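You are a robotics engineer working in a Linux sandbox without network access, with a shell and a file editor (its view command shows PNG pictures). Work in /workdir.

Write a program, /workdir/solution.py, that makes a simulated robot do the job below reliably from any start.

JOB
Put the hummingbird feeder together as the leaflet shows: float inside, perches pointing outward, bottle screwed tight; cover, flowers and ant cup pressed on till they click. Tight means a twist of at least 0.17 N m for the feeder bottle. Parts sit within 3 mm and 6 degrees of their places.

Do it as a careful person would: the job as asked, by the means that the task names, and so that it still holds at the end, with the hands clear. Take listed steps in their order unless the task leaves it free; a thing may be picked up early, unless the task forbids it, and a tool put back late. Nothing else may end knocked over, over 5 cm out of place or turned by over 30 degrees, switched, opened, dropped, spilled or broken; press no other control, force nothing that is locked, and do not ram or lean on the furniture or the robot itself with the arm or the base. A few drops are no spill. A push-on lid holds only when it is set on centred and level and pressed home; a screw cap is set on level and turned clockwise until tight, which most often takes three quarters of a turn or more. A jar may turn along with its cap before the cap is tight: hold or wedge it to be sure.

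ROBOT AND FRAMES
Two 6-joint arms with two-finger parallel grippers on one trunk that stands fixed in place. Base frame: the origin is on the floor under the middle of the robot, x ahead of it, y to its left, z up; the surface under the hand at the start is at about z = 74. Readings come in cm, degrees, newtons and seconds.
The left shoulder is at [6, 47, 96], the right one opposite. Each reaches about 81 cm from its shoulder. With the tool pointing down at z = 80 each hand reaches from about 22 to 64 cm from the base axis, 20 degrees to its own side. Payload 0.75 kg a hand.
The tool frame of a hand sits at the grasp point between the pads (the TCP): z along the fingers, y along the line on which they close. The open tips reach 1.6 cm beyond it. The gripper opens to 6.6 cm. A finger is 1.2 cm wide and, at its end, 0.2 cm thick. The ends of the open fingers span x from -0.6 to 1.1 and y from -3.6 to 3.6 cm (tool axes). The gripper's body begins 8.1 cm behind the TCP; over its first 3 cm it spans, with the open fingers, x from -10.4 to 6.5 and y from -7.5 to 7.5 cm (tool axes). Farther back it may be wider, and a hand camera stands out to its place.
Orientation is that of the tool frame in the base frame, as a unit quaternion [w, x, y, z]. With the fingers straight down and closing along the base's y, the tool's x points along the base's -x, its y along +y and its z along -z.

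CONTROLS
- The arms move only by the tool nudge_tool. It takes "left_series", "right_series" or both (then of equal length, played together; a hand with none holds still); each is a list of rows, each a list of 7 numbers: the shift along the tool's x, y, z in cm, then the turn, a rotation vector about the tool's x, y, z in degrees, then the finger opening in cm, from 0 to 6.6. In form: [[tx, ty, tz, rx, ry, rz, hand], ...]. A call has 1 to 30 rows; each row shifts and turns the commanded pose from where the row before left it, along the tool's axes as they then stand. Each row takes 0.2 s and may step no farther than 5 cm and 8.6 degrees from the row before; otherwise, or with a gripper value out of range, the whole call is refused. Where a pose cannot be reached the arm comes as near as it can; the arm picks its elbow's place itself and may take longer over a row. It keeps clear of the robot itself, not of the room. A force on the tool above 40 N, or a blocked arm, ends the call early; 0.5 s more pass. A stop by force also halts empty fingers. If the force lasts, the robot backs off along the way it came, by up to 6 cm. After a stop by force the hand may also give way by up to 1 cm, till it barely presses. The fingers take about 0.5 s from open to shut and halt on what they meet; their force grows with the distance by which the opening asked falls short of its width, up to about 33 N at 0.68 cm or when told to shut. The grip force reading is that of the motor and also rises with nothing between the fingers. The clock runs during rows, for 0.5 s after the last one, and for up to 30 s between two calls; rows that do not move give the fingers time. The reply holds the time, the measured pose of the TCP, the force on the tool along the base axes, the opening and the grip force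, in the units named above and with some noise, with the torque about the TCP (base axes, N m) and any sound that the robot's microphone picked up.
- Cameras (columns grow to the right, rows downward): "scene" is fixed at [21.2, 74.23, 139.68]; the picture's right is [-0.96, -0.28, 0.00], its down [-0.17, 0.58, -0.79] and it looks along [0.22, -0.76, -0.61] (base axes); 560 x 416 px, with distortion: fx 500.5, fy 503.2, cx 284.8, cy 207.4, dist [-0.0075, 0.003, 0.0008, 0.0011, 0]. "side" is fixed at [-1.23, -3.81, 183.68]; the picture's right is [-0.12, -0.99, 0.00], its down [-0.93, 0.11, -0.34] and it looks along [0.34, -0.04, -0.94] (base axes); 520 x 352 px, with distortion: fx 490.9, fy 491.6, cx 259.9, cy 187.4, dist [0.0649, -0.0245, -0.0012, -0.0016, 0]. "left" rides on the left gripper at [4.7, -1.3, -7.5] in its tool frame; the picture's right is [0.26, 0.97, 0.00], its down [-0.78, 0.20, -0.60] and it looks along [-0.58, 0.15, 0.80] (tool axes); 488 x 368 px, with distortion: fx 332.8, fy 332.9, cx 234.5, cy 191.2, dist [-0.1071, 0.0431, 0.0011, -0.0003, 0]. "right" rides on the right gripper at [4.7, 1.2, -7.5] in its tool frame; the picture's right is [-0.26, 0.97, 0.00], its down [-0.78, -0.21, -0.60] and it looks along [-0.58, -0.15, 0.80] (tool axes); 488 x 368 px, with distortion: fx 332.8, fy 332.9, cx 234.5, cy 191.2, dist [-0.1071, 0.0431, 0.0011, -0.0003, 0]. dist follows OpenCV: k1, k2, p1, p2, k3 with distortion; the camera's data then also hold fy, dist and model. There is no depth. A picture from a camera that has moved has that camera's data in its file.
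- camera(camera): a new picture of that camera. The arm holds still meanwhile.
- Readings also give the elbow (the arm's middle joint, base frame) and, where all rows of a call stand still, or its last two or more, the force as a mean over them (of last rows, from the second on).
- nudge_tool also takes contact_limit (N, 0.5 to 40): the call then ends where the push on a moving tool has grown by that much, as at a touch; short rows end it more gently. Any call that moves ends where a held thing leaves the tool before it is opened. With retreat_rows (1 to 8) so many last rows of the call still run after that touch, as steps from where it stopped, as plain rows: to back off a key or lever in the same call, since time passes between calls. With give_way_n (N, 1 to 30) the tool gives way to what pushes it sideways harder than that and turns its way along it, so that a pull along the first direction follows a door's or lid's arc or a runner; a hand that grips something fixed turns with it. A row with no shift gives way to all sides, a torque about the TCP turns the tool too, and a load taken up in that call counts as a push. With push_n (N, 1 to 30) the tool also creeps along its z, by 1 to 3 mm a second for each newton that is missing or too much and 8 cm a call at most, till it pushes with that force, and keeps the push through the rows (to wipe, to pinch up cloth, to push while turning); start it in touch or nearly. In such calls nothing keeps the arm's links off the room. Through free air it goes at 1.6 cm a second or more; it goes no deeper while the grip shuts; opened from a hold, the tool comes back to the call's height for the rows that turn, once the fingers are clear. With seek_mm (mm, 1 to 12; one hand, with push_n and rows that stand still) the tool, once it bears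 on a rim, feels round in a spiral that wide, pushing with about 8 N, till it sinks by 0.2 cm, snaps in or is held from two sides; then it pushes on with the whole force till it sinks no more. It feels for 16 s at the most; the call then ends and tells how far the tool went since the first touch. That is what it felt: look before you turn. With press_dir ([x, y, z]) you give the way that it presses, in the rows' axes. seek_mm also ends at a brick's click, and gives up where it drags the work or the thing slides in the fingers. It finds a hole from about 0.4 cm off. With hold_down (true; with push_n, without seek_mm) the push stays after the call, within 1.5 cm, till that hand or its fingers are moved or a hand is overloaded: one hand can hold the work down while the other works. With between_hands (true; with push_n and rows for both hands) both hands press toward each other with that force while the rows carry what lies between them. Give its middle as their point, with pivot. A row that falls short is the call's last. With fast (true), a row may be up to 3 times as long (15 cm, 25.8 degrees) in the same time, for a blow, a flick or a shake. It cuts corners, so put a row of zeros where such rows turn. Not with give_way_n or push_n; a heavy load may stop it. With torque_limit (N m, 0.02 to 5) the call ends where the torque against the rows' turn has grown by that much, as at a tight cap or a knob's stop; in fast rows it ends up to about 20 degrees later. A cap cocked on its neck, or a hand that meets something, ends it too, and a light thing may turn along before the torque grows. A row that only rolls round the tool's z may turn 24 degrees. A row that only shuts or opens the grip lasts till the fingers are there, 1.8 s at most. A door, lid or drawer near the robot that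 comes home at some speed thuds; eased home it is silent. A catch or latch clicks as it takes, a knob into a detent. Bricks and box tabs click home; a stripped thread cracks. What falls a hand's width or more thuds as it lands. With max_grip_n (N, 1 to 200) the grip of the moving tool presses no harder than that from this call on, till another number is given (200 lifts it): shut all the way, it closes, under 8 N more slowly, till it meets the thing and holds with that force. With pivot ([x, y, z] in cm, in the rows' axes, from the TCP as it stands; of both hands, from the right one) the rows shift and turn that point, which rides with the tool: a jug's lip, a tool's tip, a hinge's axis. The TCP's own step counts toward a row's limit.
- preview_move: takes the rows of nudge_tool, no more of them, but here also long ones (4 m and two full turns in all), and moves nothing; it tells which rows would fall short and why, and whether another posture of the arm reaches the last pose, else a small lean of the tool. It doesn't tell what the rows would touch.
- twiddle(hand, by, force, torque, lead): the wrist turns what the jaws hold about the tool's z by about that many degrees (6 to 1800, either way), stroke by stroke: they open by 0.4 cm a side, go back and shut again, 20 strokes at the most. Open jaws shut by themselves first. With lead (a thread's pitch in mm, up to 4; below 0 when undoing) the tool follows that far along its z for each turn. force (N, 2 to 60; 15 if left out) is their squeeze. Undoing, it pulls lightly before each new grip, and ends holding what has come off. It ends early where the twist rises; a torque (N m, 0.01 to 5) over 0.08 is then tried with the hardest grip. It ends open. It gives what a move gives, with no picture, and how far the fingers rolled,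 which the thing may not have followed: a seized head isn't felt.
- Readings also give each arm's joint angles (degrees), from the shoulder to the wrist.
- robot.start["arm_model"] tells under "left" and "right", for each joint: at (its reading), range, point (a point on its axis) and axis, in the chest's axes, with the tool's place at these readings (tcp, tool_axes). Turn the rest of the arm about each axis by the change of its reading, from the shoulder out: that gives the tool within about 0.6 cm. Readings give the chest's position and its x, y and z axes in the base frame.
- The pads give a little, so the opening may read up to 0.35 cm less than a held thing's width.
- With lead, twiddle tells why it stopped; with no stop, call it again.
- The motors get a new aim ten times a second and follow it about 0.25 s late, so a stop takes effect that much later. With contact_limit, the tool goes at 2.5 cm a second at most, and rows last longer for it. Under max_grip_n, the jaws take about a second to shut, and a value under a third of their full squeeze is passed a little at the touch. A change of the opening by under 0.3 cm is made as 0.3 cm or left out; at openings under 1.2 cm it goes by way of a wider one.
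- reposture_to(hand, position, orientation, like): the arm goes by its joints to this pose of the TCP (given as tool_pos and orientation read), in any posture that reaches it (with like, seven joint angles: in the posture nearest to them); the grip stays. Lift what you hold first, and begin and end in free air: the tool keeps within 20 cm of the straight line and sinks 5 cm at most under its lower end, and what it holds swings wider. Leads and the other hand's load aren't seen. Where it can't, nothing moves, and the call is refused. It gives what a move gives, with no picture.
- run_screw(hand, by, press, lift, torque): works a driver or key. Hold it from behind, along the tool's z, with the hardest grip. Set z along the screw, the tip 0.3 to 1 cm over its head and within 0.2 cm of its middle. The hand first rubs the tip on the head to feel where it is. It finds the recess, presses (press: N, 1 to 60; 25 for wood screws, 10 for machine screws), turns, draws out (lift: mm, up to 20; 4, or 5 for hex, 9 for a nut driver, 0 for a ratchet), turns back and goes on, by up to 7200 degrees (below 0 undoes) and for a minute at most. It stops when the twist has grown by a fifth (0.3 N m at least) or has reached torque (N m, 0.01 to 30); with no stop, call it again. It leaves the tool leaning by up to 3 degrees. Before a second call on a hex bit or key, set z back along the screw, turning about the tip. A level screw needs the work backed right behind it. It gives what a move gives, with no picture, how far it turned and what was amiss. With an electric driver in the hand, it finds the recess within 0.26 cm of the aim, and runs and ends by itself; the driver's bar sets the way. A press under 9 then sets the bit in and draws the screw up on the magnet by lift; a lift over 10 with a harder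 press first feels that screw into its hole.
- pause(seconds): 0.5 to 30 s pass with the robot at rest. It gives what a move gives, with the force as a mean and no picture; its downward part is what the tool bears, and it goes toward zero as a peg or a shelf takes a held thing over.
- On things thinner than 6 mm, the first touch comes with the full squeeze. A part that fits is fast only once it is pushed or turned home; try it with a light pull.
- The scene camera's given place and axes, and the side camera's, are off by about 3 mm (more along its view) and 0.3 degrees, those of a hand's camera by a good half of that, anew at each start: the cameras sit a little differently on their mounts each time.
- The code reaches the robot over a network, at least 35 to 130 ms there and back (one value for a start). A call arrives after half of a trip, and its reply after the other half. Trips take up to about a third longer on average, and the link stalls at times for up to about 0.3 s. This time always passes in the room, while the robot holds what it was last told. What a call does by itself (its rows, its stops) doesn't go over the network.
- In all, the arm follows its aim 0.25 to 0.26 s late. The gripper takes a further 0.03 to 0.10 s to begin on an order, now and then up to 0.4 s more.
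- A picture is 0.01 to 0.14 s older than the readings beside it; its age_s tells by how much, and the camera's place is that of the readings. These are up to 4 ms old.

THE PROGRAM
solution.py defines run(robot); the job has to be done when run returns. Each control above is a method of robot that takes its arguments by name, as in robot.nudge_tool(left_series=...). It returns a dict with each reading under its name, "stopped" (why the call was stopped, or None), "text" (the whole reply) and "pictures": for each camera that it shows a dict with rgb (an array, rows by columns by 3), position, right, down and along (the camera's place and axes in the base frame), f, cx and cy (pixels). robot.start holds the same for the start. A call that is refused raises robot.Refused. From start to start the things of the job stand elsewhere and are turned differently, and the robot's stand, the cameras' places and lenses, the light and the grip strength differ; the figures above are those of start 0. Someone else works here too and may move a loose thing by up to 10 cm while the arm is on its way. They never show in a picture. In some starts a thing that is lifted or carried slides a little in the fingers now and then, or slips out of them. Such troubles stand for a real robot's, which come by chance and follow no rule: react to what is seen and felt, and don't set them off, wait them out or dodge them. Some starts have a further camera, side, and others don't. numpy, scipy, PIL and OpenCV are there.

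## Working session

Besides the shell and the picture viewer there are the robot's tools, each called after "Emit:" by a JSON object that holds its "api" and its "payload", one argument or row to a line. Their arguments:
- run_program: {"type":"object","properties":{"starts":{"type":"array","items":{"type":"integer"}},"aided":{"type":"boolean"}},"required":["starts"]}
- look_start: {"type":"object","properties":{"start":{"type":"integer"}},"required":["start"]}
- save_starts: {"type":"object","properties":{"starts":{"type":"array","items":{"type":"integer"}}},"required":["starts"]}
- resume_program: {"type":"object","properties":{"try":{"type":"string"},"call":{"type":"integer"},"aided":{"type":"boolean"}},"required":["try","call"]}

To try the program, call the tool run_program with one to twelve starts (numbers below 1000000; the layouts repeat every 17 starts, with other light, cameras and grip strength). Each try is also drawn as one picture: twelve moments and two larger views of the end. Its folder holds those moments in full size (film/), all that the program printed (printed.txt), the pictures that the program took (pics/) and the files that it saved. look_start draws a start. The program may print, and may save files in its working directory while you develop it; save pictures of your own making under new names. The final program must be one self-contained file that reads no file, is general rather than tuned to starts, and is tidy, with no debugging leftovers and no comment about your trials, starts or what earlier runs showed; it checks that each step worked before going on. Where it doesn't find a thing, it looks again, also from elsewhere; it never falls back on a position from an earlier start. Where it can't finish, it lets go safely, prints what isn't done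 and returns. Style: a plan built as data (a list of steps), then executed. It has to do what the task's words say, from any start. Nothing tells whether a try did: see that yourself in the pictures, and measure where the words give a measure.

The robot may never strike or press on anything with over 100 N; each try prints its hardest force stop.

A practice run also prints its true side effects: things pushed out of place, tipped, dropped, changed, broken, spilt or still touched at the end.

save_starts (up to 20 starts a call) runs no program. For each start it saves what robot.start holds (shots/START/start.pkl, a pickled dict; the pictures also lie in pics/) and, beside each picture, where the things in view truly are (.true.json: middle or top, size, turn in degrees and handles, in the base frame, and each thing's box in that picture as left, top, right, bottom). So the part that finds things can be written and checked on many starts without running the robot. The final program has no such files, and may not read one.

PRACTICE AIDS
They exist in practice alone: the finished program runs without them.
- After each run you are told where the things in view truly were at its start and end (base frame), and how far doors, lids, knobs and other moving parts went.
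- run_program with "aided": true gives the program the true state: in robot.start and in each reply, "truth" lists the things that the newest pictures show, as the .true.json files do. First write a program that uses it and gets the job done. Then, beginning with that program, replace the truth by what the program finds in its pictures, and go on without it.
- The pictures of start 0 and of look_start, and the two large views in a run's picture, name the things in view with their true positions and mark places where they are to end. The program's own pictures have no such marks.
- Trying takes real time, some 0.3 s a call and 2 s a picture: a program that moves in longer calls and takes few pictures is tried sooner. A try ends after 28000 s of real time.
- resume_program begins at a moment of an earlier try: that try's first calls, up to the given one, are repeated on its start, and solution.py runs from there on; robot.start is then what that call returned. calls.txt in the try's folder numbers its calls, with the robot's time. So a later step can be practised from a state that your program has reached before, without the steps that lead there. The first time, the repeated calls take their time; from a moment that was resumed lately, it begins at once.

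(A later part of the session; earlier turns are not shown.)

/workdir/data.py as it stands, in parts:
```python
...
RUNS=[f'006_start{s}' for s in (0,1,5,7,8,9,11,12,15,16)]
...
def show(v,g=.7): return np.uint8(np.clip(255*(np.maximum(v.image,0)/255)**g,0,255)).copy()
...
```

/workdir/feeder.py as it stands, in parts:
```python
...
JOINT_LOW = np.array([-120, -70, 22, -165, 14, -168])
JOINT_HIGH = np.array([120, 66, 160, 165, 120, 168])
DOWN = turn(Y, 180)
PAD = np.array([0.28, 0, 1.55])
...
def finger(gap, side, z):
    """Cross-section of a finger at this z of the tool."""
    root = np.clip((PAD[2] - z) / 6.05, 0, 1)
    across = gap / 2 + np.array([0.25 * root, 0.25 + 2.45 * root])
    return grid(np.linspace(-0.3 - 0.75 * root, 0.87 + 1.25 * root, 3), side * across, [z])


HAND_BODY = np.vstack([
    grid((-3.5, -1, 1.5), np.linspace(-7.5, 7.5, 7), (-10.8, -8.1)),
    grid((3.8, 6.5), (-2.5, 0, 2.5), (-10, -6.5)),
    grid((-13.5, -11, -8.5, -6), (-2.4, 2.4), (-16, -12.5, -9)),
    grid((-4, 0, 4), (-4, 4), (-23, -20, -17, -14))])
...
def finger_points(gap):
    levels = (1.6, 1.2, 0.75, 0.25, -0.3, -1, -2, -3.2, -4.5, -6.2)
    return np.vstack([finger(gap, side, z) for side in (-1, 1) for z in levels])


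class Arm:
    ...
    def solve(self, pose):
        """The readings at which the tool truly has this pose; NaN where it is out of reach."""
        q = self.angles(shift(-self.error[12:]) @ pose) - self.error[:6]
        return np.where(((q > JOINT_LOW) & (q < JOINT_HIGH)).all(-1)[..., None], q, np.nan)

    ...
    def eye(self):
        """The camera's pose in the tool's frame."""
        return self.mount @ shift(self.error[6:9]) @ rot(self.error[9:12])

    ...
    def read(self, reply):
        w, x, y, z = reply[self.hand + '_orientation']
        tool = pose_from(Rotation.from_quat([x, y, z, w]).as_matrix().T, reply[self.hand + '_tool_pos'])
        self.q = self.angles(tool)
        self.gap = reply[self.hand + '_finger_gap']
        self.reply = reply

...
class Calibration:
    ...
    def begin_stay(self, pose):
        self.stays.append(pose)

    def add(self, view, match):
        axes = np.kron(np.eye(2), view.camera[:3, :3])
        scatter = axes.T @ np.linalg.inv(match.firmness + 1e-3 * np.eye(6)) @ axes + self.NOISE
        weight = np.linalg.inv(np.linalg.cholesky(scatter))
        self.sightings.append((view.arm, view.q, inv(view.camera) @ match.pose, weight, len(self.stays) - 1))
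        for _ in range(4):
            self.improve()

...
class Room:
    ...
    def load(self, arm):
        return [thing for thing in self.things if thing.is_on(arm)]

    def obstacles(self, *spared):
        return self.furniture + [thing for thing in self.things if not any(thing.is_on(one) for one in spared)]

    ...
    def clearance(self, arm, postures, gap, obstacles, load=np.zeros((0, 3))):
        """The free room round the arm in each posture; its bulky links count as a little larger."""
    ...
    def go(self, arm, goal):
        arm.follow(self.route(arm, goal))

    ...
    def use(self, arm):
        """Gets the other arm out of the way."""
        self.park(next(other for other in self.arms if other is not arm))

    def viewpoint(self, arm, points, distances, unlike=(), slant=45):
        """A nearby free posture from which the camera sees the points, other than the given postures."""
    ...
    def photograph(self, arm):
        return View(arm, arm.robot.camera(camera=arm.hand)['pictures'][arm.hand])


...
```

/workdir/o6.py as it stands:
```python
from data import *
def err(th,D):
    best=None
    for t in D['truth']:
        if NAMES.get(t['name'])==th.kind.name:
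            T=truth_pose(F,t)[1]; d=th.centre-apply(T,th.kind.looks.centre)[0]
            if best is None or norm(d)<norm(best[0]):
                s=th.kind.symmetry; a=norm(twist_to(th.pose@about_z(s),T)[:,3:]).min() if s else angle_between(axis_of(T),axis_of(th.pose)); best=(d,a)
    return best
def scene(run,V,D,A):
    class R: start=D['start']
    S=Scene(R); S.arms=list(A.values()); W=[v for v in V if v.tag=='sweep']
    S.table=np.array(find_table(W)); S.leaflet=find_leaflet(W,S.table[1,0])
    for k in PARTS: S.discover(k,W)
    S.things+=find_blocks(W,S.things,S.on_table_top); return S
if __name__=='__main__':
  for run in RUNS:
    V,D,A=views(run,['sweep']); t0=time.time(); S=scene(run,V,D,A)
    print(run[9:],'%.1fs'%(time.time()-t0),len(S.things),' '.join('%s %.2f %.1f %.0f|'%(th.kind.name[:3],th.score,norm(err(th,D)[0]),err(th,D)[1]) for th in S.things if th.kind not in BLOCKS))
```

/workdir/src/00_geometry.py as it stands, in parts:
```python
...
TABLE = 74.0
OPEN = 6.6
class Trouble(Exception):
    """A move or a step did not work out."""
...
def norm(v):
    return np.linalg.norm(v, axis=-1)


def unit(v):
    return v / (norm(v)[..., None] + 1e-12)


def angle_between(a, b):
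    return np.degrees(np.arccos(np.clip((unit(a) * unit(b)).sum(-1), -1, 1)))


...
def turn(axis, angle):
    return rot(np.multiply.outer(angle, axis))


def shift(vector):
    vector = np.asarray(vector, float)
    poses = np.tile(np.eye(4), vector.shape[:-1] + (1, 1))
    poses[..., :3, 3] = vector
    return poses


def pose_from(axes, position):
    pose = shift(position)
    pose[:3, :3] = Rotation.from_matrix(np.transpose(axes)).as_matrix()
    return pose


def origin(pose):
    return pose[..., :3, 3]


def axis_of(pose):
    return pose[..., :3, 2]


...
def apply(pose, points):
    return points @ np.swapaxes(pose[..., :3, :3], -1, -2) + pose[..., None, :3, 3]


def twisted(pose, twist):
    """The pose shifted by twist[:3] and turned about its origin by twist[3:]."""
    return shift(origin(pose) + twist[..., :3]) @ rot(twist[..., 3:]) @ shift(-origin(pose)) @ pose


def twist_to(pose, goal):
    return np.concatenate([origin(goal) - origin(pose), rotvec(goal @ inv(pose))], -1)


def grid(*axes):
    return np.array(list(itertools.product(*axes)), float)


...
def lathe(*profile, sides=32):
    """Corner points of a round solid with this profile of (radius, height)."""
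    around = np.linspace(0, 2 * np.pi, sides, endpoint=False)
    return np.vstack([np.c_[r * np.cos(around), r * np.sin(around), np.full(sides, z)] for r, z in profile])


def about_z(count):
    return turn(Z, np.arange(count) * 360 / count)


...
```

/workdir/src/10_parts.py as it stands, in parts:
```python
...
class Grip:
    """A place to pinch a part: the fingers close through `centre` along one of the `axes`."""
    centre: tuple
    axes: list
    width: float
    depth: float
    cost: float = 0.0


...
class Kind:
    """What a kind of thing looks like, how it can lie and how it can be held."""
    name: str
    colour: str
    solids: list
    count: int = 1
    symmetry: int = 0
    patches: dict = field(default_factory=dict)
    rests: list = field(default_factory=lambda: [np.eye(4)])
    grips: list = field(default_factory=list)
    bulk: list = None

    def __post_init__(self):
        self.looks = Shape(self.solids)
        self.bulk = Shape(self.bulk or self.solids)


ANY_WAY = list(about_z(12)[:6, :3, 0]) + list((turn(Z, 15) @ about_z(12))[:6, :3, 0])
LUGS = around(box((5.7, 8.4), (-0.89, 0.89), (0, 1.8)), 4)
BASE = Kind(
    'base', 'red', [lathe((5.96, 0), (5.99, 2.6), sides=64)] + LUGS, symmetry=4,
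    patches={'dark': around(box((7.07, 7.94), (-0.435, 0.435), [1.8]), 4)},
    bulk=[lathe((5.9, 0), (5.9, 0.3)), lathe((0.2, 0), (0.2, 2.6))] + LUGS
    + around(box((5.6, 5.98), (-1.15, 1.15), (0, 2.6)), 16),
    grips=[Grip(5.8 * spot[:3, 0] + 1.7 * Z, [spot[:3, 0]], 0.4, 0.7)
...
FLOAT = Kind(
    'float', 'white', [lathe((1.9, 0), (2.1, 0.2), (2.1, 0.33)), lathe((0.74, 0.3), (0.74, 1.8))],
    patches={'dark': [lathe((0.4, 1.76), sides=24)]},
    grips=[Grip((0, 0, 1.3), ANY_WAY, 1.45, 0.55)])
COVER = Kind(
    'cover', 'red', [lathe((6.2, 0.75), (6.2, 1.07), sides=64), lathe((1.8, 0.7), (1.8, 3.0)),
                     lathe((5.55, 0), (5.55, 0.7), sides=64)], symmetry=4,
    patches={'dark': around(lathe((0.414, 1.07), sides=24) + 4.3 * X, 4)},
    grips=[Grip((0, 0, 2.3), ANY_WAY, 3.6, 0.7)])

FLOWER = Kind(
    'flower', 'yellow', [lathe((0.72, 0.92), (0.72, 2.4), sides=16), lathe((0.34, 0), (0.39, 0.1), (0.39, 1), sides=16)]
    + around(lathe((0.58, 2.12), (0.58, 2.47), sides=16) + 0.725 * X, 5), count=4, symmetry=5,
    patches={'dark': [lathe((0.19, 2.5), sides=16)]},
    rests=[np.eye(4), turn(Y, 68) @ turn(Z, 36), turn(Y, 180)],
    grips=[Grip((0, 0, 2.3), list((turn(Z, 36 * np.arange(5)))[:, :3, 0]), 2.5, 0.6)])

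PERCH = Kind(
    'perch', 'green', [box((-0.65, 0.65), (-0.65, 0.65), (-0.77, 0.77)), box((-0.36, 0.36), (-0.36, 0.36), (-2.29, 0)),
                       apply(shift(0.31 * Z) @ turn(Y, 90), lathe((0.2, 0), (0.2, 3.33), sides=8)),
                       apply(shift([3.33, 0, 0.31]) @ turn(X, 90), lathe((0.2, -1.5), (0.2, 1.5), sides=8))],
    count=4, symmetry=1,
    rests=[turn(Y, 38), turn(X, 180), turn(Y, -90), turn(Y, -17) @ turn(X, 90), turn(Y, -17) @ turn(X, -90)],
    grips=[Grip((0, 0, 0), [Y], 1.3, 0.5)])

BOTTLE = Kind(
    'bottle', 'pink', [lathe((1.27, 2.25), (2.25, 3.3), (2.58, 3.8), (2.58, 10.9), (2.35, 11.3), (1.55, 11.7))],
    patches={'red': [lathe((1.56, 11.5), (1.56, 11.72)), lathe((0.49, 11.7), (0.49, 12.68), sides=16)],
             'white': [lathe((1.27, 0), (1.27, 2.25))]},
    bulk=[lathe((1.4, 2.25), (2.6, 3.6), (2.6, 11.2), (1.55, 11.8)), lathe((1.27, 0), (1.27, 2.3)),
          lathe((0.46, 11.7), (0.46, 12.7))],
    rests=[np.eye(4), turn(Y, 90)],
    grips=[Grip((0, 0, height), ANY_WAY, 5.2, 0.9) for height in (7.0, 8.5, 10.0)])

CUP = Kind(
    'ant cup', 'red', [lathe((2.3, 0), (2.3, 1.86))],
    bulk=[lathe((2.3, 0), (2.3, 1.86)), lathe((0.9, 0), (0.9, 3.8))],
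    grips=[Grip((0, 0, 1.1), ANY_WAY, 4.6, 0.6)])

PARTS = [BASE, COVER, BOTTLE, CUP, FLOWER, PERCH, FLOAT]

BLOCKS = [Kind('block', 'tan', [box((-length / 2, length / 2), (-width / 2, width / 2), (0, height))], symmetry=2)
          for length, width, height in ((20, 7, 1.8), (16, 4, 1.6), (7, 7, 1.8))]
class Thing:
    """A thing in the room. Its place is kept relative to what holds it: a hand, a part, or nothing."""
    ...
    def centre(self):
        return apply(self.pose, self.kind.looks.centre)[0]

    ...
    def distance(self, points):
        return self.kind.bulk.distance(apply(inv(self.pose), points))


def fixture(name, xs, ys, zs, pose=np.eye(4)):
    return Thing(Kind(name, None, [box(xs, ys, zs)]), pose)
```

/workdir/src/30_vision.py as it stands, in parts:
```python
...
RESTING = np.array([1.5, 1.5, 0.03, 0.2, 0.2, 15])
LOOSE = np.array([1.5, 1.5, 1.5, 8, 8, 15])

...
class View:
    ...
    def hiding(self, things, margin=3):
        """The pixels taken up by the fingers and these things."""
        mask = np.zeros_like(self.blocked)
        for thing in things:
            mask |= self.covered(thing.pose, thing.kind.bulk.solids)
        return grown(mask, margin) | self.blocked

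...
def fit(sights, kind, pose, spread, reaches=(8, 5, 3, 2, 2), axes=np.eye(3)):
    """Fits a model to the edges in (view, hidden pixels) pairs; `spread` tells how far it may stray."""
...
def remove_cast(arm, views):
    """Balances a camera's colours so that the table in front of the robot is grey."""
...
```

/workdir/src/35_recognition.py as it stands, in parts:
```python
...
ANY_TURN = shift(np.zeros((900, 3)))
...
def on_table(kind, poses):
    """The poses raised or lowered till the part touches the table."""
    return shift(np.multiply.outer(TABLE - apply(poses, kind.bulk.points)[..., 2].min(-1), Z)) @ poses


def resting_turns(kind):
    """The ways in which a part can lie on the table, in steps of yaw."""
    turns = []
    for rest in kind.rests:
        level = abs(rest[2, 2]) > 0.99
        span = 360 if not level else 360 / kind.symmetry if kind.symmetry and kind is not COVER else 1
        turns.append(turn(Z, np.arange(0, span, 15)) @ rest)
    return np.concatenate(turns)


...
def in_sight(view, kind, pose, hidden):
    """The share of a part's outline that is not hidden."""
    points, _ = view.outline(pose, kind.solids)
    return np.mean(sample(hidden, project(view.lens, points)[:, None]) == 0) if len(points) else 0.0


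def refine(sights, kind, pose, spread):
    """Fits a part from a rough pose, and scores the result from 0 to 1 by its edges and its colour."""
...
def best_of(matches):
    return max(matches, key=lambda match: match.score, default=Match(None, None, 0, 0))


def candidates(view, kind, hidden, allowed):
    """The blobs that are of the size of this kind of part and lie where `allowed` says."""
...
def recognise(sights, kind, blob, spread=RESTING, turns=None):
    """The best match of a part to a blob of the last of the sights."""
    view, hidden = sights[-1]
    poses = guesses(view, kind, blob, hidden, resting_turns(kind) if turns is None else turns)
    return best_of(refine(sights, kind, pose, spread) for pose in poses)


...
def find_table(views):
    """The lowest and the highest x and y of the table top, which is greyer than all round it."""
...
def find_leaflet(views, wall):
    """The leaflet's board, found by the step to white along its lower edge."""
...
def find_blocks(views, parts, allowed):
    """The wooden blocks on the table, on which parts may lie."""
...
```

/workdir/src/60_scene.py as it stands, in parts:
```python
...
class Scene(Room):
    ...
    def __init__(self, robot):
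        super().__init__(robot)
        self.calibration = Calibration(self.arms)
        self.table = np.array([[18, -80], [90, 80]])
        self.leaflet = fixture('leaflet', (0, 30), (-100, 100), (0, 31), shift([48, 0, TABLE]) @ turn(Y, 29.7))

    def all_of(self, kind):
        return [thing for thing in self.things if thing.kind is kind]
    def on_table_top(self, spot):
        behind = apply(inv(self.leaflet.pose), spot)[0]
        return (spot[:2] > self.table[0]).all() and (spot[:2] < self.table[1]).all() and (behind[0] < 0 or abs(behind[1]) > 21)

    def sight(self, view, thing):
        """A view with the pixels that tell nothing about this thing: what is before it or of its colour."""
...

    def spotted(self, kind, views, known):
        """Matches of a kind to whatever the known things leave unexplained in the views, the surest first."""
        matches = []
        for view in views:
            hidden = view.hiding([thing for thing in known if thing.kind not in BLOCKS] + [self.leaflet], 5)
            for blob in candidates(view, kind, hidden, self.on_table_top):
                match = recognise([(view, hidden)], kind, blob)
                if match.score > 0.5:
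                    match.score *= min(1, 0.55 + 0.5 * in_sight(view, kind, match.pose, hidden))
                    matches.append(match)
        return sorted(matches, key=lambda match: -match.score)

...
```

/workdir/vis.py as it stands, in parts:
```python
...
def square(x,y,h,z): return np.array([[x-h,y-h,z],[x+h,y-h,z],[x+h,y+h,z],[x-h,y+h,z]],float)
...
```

View /workdir/view/a.png

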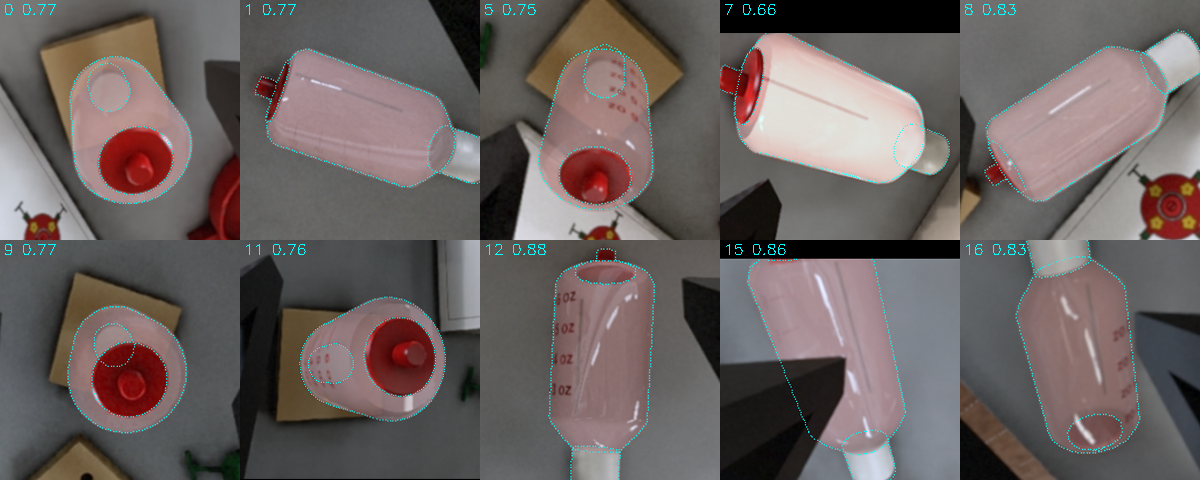

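```bash
cd /workdir
python - <<'E'
s=open('src/10_parts.py').read()
s=s.replace("""    depth: float
    cost: float = 0.0
""","""    depth: float
    cost: float = 0.0
""")
s=s.replace("""    grips: list = field(default_factory=list)
""","""    drops: list = field(default_factory=lambda: [(np.eye(4), np.eye(4))])
    grips: list = field(default_factory=list)
""")
s=s.replace('''"""What a kind of thing looks like, how it can lie and how it can be held."""''','''"""What a kind of thing looks like, how it can lie and how it can be held.

    `rests` are the turns in which it lies on a table; `drops` pairs the turns in which it
    may be let go with those in which it then comes to rest.
    """''')
s=s.replace("ANY_WAY = list(about_z(12)[:6, :3, 0]) + list((turn(Z, 15) @ about_z(12))[:6, :3, 0])","ANY_WAY = list(about_z(24)[:12, :3, 1])")
s=s.replace("""    rests=[np.eye(4), turn(Y, 68) @ turn(Z, 36), turn(Y, 180)],
    grips=[Grip((0, 0, 2.3), list((turn(Z, 36 * np.arange(5)))[:, :3, 0]), 2.5, 0.6)])
""","""    rests=[np.eye(4), FLOWER_DOWN, turn(Y, 180)],
    drops=[(np.eye(4), np.eye(4)), (FLOWER_DOWN, FLOWER_DOWN), (turn(Y, 30) @ FLOWER_DOWN, FLOWER_DOWN)],
    grips=[Grip((0, 0, 2.3), list(about_z(10)[:5, :3, 0]), 2.48, 0.6),
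           Grip((0, 0, 2.3), list(about_z(10)[:5, :3, 1]), 2.54, 0.6, cost=0.5)])
""")
s=s.replace("FLOWER = Kind(","FLOWER_DOWN = turn(Y, 68) @ turn(Z, 36)\nFLOWER = Kind(")
a=s.index("    rests=[turn(Y, 38), turn(X, 180)"); b=s.index("BOTTLE = Kind(")
s=s[:a]+"""    rests=[NOSE_DOWN, turn(X, 180), NOSE_UP, *ON_SIDE],
    drops=[(turn(Y, pitch), NOSE_DOWN) for pitch in (38, 15, -5, 60)]
    + [(turn(Y, 25) @ turn(X, roll), NOSE_DOWN) for roll in (-25, 25)]
    + [(turn(Y, pitch), NOSE_UP) for pitch in (-90, -112)],
    grips=[Grip((0, 0, 0), [Y], 1.3, 0.5), Grip((0, 0, -1.55), [X], 0.72, 0.35, cost=4)])

"""+s[b:]
s=s.replace("PERCH = Kind(","NOSE_DOWN, NOSE_UP, ON_SIDE = turn(Y, 38), turn(Y, -90), turn(Y, -17) @ turn(X, [90, -90])\nPERCH = Kind(")
s=s.replace("""    rests=[np.eye(4), turn(Y, 90)],
""","""    rests=[np.eye(4), turn(Y, 90)], drops=[(turn(Y, 90), turn(Y, 90))],
""")
s=s.replace("""PARTS = [""",'''COVER_SEAT = shift(1.9 * Z)


def covered_base(seat):
    """The base with the cover pressed on in this pose, as one kind of thing."""
    def seated(solids):
        return [apply(seat, solid) for solid in solids]

    return Kind('feeder', 'red', BASE.solids + seated(COVER.solids[:2]), symmetry=4,
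                patches={'dark': BASE.patches['dark'] + seated(COVER.patches['dark'] + [lathe((1.41, 3.0))])},
                grips=[Grip(apply(seat, np.array(grip.centre))[0], grip.axes, grip.width, grip.depth) for grip in COVER.grips])


PARTS = [''')
open('src/10_parts.py','w').write(s)

s=open('src/60_scene.py').read()
a=s.index("    def spotted(")
s=s[:a]+'''    def spotted(self, kind, views, known, spread=RESTING):
        """Matches of a kind to whatever the known things leave unexplained in the views, the surest first."""
        matches = []
        for view in views:
            hidden = view.hiding([thing for thing in known if thing.kind not in BLOCKS] + [self.leaflet], 5)
            for blob in candidates(view, kind, hidden, self.on_table_top):
                match = recognise([(view, hidden)], kind, blob, spread)
                if match.score > 0.5:
                    match.score *= min(1, 0.55 + 0.5 * in_sight(view, kind, match.pose, hidden))
                    matches.append(match)
        return sorted(matches, key=lambda match: -match.score)

    def discover(self, kind, views):
        """Adds the parts of a kind that are still missing and that the views show."""
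        for match in self.spotted(kind, views, self.things):
            thing = Thing(kind, match.pose)
            apart = all(other.distance(thing.centre[None]) > 0.4 * kind.looks.radius
                        for other in self.things if other.kind not in BLOCKS)
            if match.score > 0.45 and apart and len(self.all_of(kind)) < kind.count:
                self.things.append(thing)
                thing.score = match.score

    # the first look round

    def sweep(self, arm, aside):
        """Pictures of an arm's half of the table from above."""
        side, views = arm.side, []
        near = [shift([24, (y + aside) * side, 99]) @ turn(Y, 14) for y in (58, 41, 23, 5)]
        far = [shift([42, (y + aside) * side, 100]) @ turn(Z, -side * yaw) @ turn(Y, -4)
               for y, yaw in ((8, 8), (25, 0), (41, 0), (58, 0))]
        self.use(arm)
        arm.grip(OPEN)
        for pose in near + far:
            self.go(arm, arm.solve(pose @ DOWN))
            views.append(self.photograph(arm))
        return views

    def calibrate(self, arm):
        """Looks at the base in many postures, which shows how the arm differs from its readings."""
        self.use(arm)
        postures, used = [], 0
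        while used < 8 and len(postures) < 12:
            points = apply(self.feeder.pose, lathe((8.5, 1), (6, 2.6), sides=12))
            postures.append(self.viewpoint(arm, points, (23, 34), np.array(postures), slant=50))
            self.go(arm, postures[-1])
            used += self.measure_feeder(self.photograph(arm), tolerance=1.0 if used > 1 else 5.0)
        if used < 5:
            raise Trouble(f'the {arm.hand} camera does not see the base')

    def survey(self):
        """Calibrates both arms and finds the furniture and all parts."""
        unknown = [fixture('things', (18, 100), (-100, 100), (0, 88)),
                   fixture('leaflet', (0, 30), (-100, 100), (0, 31), shift([48, 0, TABLE]) @ turn(Y, 29.7))]
        self.furniture += unknown
        views = []
        for aside in (0, 8, 4):
            for arm in self.arms:
                views += self.sweep(arm, aside)
                remove_cast(arm, [view for view in views if view.arm is arm])
            if self.feeder is None:
                match = best_of(self.spotted(BASE, views, [], LOOSE))
                if match.score < 0.7:
                    continue
                self.feeder = Thing(BASE, on_table(BASE, levelled(match.pose)))
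                self.things.append(self.feeder)
                for arm in self.arms[::-1]:
                    self.calibrate(arm)
                self.table = np.array(find_table(views))
                self.leaflet = find_leaflet(views, self.table[1, 0])
            for kind in PARTS[1:]:
                self.discover(kind, views)
            if all(len(self.all_of(kind)) == kind.count for kind in PARTS):
                break
        if self.feeder is None:
            raise Trouble('the base is nowhere to be seen')
        self.things += find_blocks(views, self.things, self.on_table_top)
        self.furniture = [thing for thing in self.furniture if thing not in unknown]
        self.furniture += [self.leaflet, fixture('wall', (self.table[1, 0], 200), (-200, 200), (0, 200))]

    # looking again

    def measure_feeder(self, view, tolerance=0.25):
        """Fits the feeder in a picture, which also refines the calibration; False if it is not there."""
        feeder = self.feeder
        sights = [self.sight(view, feeder)]
        match = refine(sights, feeder.kind, feeder.pose, LOOSE)
        if match.score < 0.8:
            sights = [(view, view.hiding(self.load(view.arm)))]
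            near = candidates(view, feeder.kind, sights[0][1], lambda spot: norm(spot - feeder.centre) < 16)
            match = best_of([match] + [recognise(sights, feeder.kind, blob, LOOSE) for blob in near])
        if match.score < 0.7 or match.points < 100:
            return False
        same = match.pose @ about_z(4)
        match.pose = same[norm(twist_to(same, feeder.pose)[:, 3:]).argmin()]
        change = twist_to(feeder.pose, match.pose)
        if self.touched or norm(change[:2]) > tolerance or abs(change[5]) > 6 * tolerance:
            self.calibration.begin_stay(match.pose)
        self.calibration.add(view, match)
        feeder.pose, self.touched = self.calibration.stays[-1], False
        return True

    def locate(self, thing, sights, search=True):
        """Fits a loose part in pictures, also nearby and in other poses; False if it is not there."""
        kind, (view, hidden) = thing.kind, sights[-1]
        match = refine(sights, kind, thing.pose, KNOWN)
        if search and (match.score < 0.85 or kind is PERCH):
            near = candidates(view, kind, hidden, lambda spot: norm((spot - thing.centre)[:2]) < 14 and self.on_table_top(spot))
            match = best_of([match] + [recognise(sights, kind, blob) for blob in near])
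            if match.score < 0.8 and len(sights) > 1 and kind in (PERCH, FLOWER):
                odd = best_of(recognise(sights, kind, blob, LOOSE, ANY_TURN) for blob in near)
                match = odd if odd.score > match.score + 0.05 else match
        if match.score < 0.55 or match.points < 25:
            return False
        thing.pose = match.pose if kind.symmetry else unspun(match.pose, thing.pose)
        return True

    def inspect(self, arm, thing):
        """Looks at a thing from near, and if it is gone, round about from higher up."""
        self.use(arm)
        size, postures, sights = thing.kind.looks.radius, [], []
        for attempt in range(7):
            points = apply(thing.pose, thing.kind.looks.points[::1 + len(thing.kind.looks.points) // 40])
            distances = 13 + size, 18 + size
            if attempt > 1 and not sights:
                points, distances = thing.centre + lathe((5, 0), (11, 0), sides=12), (27, 36)
            postures.append(self.viewpoint(arm, points, distances, np.array(postures), slant=35))
            self.go(arm, postures[-1])
            view = self.photograph(arm)
            if thing is self.feeder:
                if self.measure_feeder(view):
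                    return
                continue
            sights = sights[-1:] + [self.sight(view, thing)]
            found = self.locate(thing, sights)
            if found and (len(sights) > 1 or thing.kind is not PERCH and distances[0] < 27):
                return
            if not found:
                unsure = candidates(view, thing.kind, sights[-1][1], lambda spot: norm(spot - thing.centre) < 3)
                sights = sights[-1:] if unsure or self.locate(thing, sights[-1:]) else []
        raise Trouble(f'the {thing.kind.name} is not where it was')

    def measure_held(self, view, thing):
        """Fits the part between the fingers; False if it is not there."""
        sights = [self.sight(view, thing)]
        match = fit(sights, thing.kind, thing.pose, HELD, (12, 8, 5, 3, 2), view.arm.pose[:3, :3])
        if match.share < 0.4 or match.points < 20:
            return False
        thing.pose = match.pose
        return True
'''
s=s.replace("""        self.leaflet = fixture('leaflet', (0, 30), (-100, 100), (0, 31), shift([48, 0, TABLE]) @ turn(Y, 29.7))

    def all_of""","""        self.leaflet = fixture('leaflet', (0, 1), (-1, 1), (0, 1), shift([200, 0, 0]))
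        self.feeder, self.touched = None, True

    def all_of""")
open('src/60_scene.py','w').write(s)

s=open('src/30_vision.py').read()
s=s.replace("LOOSE = np.array([1.5, 1.5, 1.5, 8, 8, 15])","KNOWN = np.array([1.5, 1.5, 0.08, 1, 1, 15])\nLOOSE = np.array([1.5, 1.5, 1.5, 8, 8, 15])\nHELD = np.array([0.15, 0.1, 0.1, 1.5, 3, 3])")
open('src/30_vision.py','w').write(s)
s=open('src/35_recognition.py').read()
s=s.replace('''def resting_turns(kind):''','''def levelled(pose):
    """The pose turned the shortest way till its axis is upright."""
    return aligned(pose, axis_of(pose), Z)


def unspun(pose, before):
    """A round part's pose, spun about its axis to be like an earlier one, or lying, to have a level y."""
    spins = pose @ about_z(360)
    if abs(pose[2, 2]) < 0.8:
        return spins[spins[:, 2, 0].argmin()]
    return spins[(spins[:, :3, 0] @ before[:3, 0]).argmax()]


def resting_turns(kind):''')
open('src/35_recognition.py','w').write(s)
s=open('src/00_geometry.py').read()
s=s.replace('''def grid(*axes):''','''def aligned(pose, have, want):
    """The pose turned about its origin by the least turn that brings one direction to another."""
    return twisted(pose, np.r_[0, 0, 0, unit(np.cross(have, want)) * angle_between(have, want)])


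def grid(*axes):''')
open('src/00_geometry.py','w').write(s)
E
cat > src/70_planner.py <<'E'
# ---------------------------------------------------------------- choosing arm, grasp and goal

HOVER = 6.0
SPARE = 1.3
RELAY_COST = 4.0


@cache
def grasps(kind):
    """All poses of the tool on a part in which the fingers fit round it, and the grip of each."""
    poses, grips = [], []
    for grip in kind.grips:
        frames = np.array([pose_from([np.cross(axis, -Z), axis, -Z], grip.centre) for axis in grip.axes])
        tools = frames[:, None, None] @ turn(Y, np.arange(-180, 180, 7.5))[:, None] @ about_z(2) @ shift(grip.depth * Z - PAD)
        tools = tools.reshape(-1, 4, 4)
        for gap in (grip.width + 0.4, min(grip.width + SPARE, OPEN)):
            hand = np.vstack([finger(gap, side, z) for side in (-1, 1) for z in np.arange(1.6, -6, -0.3)] + [HAND_BODY])
            tools = tools[kind.bulk.distance(apply(tools, hand)).min(1) > 0.02]
        poses += list(tools)
        grips += [grip] * len(tools)
    return np.array(poses), grips


@dataclass
class Move:
    """One carry: an arm takes a thing with a grasp and brings it to a goal, a seat or a spot on the table."""
    cost: float
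    arm: Arm = None
    thing: Thing = None
    grasp: np.ndarray = None
    grip: Grip = None
    goal: np.ndarray = None
    seat: int = None


class Planner(Scene):
    """Weighs up the ways of bringing a part somewhere."""

    @staticmethod
    def strain(arm, tools):
        """How awkward these poses of the tool are: far from upright or near the ends of the joints' travel."""
        tilt = angle_between(axis_of(tools), -Z)
        cost = np.full(tilt.shape, np.inf)
        q = arm.solve(tools[tilt < 62])
        near_end = np.maximum(1 - np.minimum(q - JOINT_LOW, JOINT_HIGH - q) / [10, 12, 25, 40, 15, 25], 0)
        cost[tilt < 62] = np.nan_to_num((tilt[tilt < 62] / 28) ** 2 + 2 * np.square(near_end).sum(-1), nan=np.inf)
        return cost

    def effort(self, arm, tools, grips, lift, obstacles):
        """The cost of having the tool in these poses, with room to come and go and to lift the part."""
        cost = self.strain(arm, tools)
        gaps = np.broadcast_to([min(grip.width + SPARE, OPEN) for grip in grips], cost.shape)
        for gap in np.unique(gaps):
            chosen = np.isfinite(cost) & (gaps == gap)
            _, first, same = np.unique(np.int32(np.round(tools[chosen][:, :3].reshape(-1, 12) * 50 + 0.123)), axis=0,
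                                       return_index=True, return_inverse=True)
            poses, room = tools[chosen][first], np.ones(len(first))
            for way in (poses, poses @ shift(-2 * Z), poses @ shift(-HOVER * Z), shift(lift * Z) @ poses):
                postures = arm.solve(way)
                room[np.isnan(postures[:, 0])] = 0
                for part in np.array_split(np.flatnonzero(room > 0.1), 1 + len(poses) // 200):
                    room[part] = np.minimum(room[part], self.clearance(arm, postures[part], gap, obstacles))
            cost[chosen] += np.where(room > 0.1, 2 * (1 - room) ** 2, np.inf)[same.ravel()]
        return cost

    def fetching(self, arm, thing):
        """The cost of each grasp on a thing where it lies."""
        poses, grips = grasps(thing.kind)
        return self.effort(arm, thing.pose @ poses, grips, 3, self.obstacles(thing, arm)) + [grip.cost for grip in grips]

    def direct(self, thing, goals, lift):
        """The best single carry of a thing to one of the goals."""
        poses, grips = grasps(thing.kind)
        best = Move(np.inf)
        for arm in self.arms:
            fetch = self.fetching(arm, thing)
            usable = np.flatnonzero(fetch < min(best.cost, fetch.min() + 6))
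            if len(usable):
                cost = fetch[usable] + self.effort(arm, goals[:, None] @ poses[usable], [grips[k] for k in usable],
                                                   lift, self.obstacles(thing, arm))
                goal, index = np.unravel_index(cost.argmin(), cost.shape)
                if cost.min() < best.cost:
                    best = Move(cost.min(), arm, thing, poses[usable[index]], grips[usable[index]], goals[goal], goal)
        return best

    def free_spots(self, spared, inset, step=2):
        """Spots on the table top and the free room round each."""
        spots = grid(np.arange(max(self.table[0, 0], 20) + inset, self.table[1, 0] - inset, step),
                     np.arange(self.table[0, 1] + inset, self.table[1, 1] - inset, step), [TABLE])
        spots = spots[[self.on_table_top(spot) for spot in spots]]
        room = np.full(len(spots), 99.0)
        for obstacle in self.obstacles(*spared)[2:]:
            shape = obstacle.kind.bulk
            outline = apply(obstacle.pose, shape.points)
            outline = outline[outline[:, 2] < TABLE + 15, :2] if obstacle.kind.name != 'wall' else outline[:, :2]
            hull = cv2.convexHull(np.float32(outline))
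            room = np.minimum(room, [-cv2.pointPolygonTest(hull, tuple(map(float, spot[:2])), True) for spot in spots])
        return spots, room

    def relay(self, thing, goals, lift):
        """The best first carry of a series that lays a part down and takes it anew till it can go to a goal."""
        kind, (poses, grips) = thing.kind, grasps(thing.kind)
        spots, room = self.free_spots([thing], 3 + kind.looks.radius)
        crowded = np.maximum(kind.looks.radius + 6 - room, 0) ** 2 / 8 + np.where(room < kind.looks.radius + 1.5, np.inf, 0)
        reach = np.array([np.maximum(np.abs(norm((spots - arm.shoulder)[:, :2]) - 44) - 6, 0) ** 2 / 80 for arm in self.arms])
        chosen = {index for score in (*reach, reach.sum(0)) for index in spread_out(spots, score + crowded, 2, 5)}
        places = [(spots[index], crowded[index], yaw, drop) for index in chosen for yaw in about_z(12) for drop in kind.drops]
        let_go, resting = (on_table(kind, np.array([shift(spot) @ yaw @ drop[k] @ shift(-kind.looks.centre)
                                                    for spot, _, yaw, drop in places])) for k in (0, 1))
        penalty = RELAY_COST + np.array([crowd + angle_between(drop[0][2, :3], drop[1][2, :3]) / 40 for _, crowd, _, drop in places])
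        extra = np.array([grip.cost for grip in grips])

        def over_table(arm, places):
            tools = places[:, None] @ poses
            cost = self.strain(arm, tools)
            for index, grip in enumerate(grips):
                hand = np.vstack([finger_points(min(grip.width + SPARE, OPEN))[[0, 1, 4, 5, 60, 61, 64, 65]], HAND_BODY[::3]])
                cost[apply(tools[:, index], hand)[..., 2].min(-1) < TABLE + 0.2, index] = np.inf
            return cost

        seat = [self.effort(arm, goals[:, None] @ poses, grips, lift, self.obstacles(thing, arm)).min(0)
                + np.where(extra > 2, np.inf, 0) for arm in self.arms]
        put, take = ([over_table(arm, places) for arm in self.arms] for places in (let_go, resting))
        onward = np.full(len(places), np.inf)
        for _ in range(3):
            held = [np.minimum(seat[k], (put[k] + (onward + penalty)[:, None]).min(0)) for k in range(2)]
            onward = np.min([(take[k] + held[k] + extra).min(1) for k in range(2)], 0)
        best = Move(np.inf)
        for k, arm in enumerate(self.arms):
            cost = self.fetching(arm, thing) + put[k] + (onward + penalty)[:, None]
            order = np.argsort(cost, axis=None)[:min(np.isfinite(cost).sum(), 400)]
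            place, index = np.unravel_index(order, cost.shape)
            if len(order):
                total = cost[place, index] - put[k][place, index] + self.effort(
                    arm, let_go[place] @ poses[index], [grips[i] for i in index], 3, self.obstacles(thing, arm))
                if total.min() < best.cost:
                    place, index = place[total.argmin()], index[total.argmin()]
                    best = Move(total.min(), arm, thing, poses[index], grips[index], let_go[place])
        return best


def spread_out(spots, cost, count, apart):
    """The indices of the cheapest few spots that lie well apart."""
    chosen = []
    for index in np.argsort(cost)[:np.isfinite(cost).sum()]:
        if len(chosen) < count and all(norm(spots[index] - spots[other]) >= apart for other in chosen):
            chosen.append(index)
    return chosen
E
./build.sh; cat > p1.py <<'E'
from o6 import *
for k in PARTS: t=time.time(); print(k.name,len(grasps(k)[0]),'%.2f'%(time.time()-t))
SEAT={FLOAT:(shift(.3*Z)[None],24),COVER:(COVER_SEAT[None],4),FLOWER:(about_z(4)@shift([4.3,0,2.05]),20),PERCH:(about_z(4)@shift([7.5,0,2.57]),1),BOTTLE:(shift(3*Z)[None],24),CUP:(shift(14.8*Z)[None],24)}
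Scene=Planner
import o6; o6.Scene=Planner
for run in [RUNS[int(i)] for i in sys.argv[1].split(',')]:
    V,D,A=views(run); S=scene(run,V,D,A); S.furniture+=[S.leaflet,fixture('wall',(S.table[1,0],200),(-200,200),(0,200))]; fe=S.all_of(BASE)[0]; print(run)
    for k,(seats,n) in SEAT.items():
        if k is FLOWER: fe.kind=covered_base(COVER_SEAT); S.things=[t for t in S.things if t.kind not in(COVER,FLOAT)]
        goals=(fe.pose@seats[:,None]@about_z(n)).reshape(-1,4,4)
        for th in S.all_of(k):
            t=time.time(); m=S.direct(th,goals,3); t1=time.time()-t; tl=lambda T:round(angle_between(axis_of(T),-Z))
            o='%s up%.1f %.1f %.1fs'%(k.name,th.pose[2,2],m.cost,t1)+(' %s tilts %d %d'%(m.arm.hand,tl(th.pose@m.grasp),tl(m.goal@m.grasp)) if m.arm else '')
            if m.cost>5:
                t=time.time(); m=S.relay(th,goals,3); o+=' RELAY %.1f %.1fs'%(m.cost,time.time()-t)+(' %s tilts %d %d at %s up %s w%.1f'%(m.arm.hand,tl(th.pose@m.grasp),tl(m.goal@m.grasp),origin(m.goal).round(),m.goal[2,:3],m.grip.width) if m.arm else '')
            print('  ',o)
E
python p1.py 4,9
```

```text
1344 feeder.py
base 240 2.43
cover 552 0.81
bottle 3144 2.00
ant cup 1152 0.47
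flower 960 1.06
perch 140 0.11
float 576 0.62
006_start8
   float up1.0 0.5 0.8s left tilts 0 0
   cover up1.0 0.0 0.6s left tilts 0 0
   flower up1.0 0.1 1.6s left tilts 0 0
   flower up1.0 0.1 1.6s left tilts 0 0
   flower up1.0 0.4 1.4s left tilts 8 7
   flower up1.0 0.2 1.6s left tilts 0 0
   perch up0.8 2.1 0.1s right tilts 30 8
   perch up0.8 inf 0.0s RELAY inf 0.5s
   perch up0.8 2.1 0.1s right tilts 31 8
   perch up-1.0 inf 0.1s RELAY inf 0.6s
   bottle up0.0 5.3 0.3s right tilts 45 45 RELAY 10.7 3.0s right tilts 22 23 at [ 42. -58.  77.] up [-1.  0.  0.] w5.2
   ant cup up1.0 1.4 0.4s right tilts 15 15
006_start16
   float up1.0 0.9 0.6s left tilts 8 7
   cover up1.0 0.3 0.7s left tilts 7 7
   flower up1.0 0.2 2.2s left tilts 0 0
   flower up1.0 0.2 1.9s left tilts 0 0
   flower up1.0 0.4 2.0s left tilts 8 7
   flower up1.0 0.2 2.2s left tilts 0 0
   perch up0.8 inf 0.1s RELAY 7.1 1.0s right tilts 1 23 at [41.  5. 76.] up [-0.26  0.    0.97] w1.3
   perch up0.8 inf 0.0s RELAY 7.8 1.0s right tilts 23 23 at [42.  7. 76.] up [-0.62  0.    0.79] w1.3
   perch up0.0 inf 0.0s RELAY inf 0.5s
   perch up0.8 3.0 0.1s left tilts 8 30
   bottle up-0.0 7.0 0.3s right tilts 40 53 RELAY 9.3 3.0s right tilts 0 0 at [ 44. -51.  77.] up [-1.  0.  0.] w5.2
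   ant cup up1.0 2.6 0.4s right tilts 22 23
```

```bash
cd /workdir && ls && wc -l src/*.py && cat build.sh
```

```text
__pycache__
a.txt
b.txt
build.sh
cal1.py
cal2.py
cal_004_start13.pkl
cov.py
data.py
dev.py
fake.py
feeder.py
fr1.py
fr2.py
g1.py
g2.py
g3.py
geo.py
lib.py
mont.py
o1.py
o2.py
o3.py
o4.py
o5.py
o6.py
o7.py
o8.py
p1.py
pics
plot.py
runs
scratch
sets.pkl
shots
solution.py
src
start0
t1.py
tools_up.py
view
vis.py
  139 src/00_geometry.py
  143 src/10_parts.py
  169 src/20_arm.py
  195 src/30_vision.py
  196 src/35_recognition.py
   50 src/40_calibration.py
  105 src/50_room.py
  183 src/60_scene.py
  148 src/70_planner.py
 1328 total
#!/bin/sh
cd /workdir; python - <<'P'
import glob
open('feeder.py','w').write('\n\n\n'.join(open(f).read().strip('\n') for f in sorted(glob.glob('src/*.py')))+'\n')
P
python -c "import feeder" && wc -l feeder.py
```

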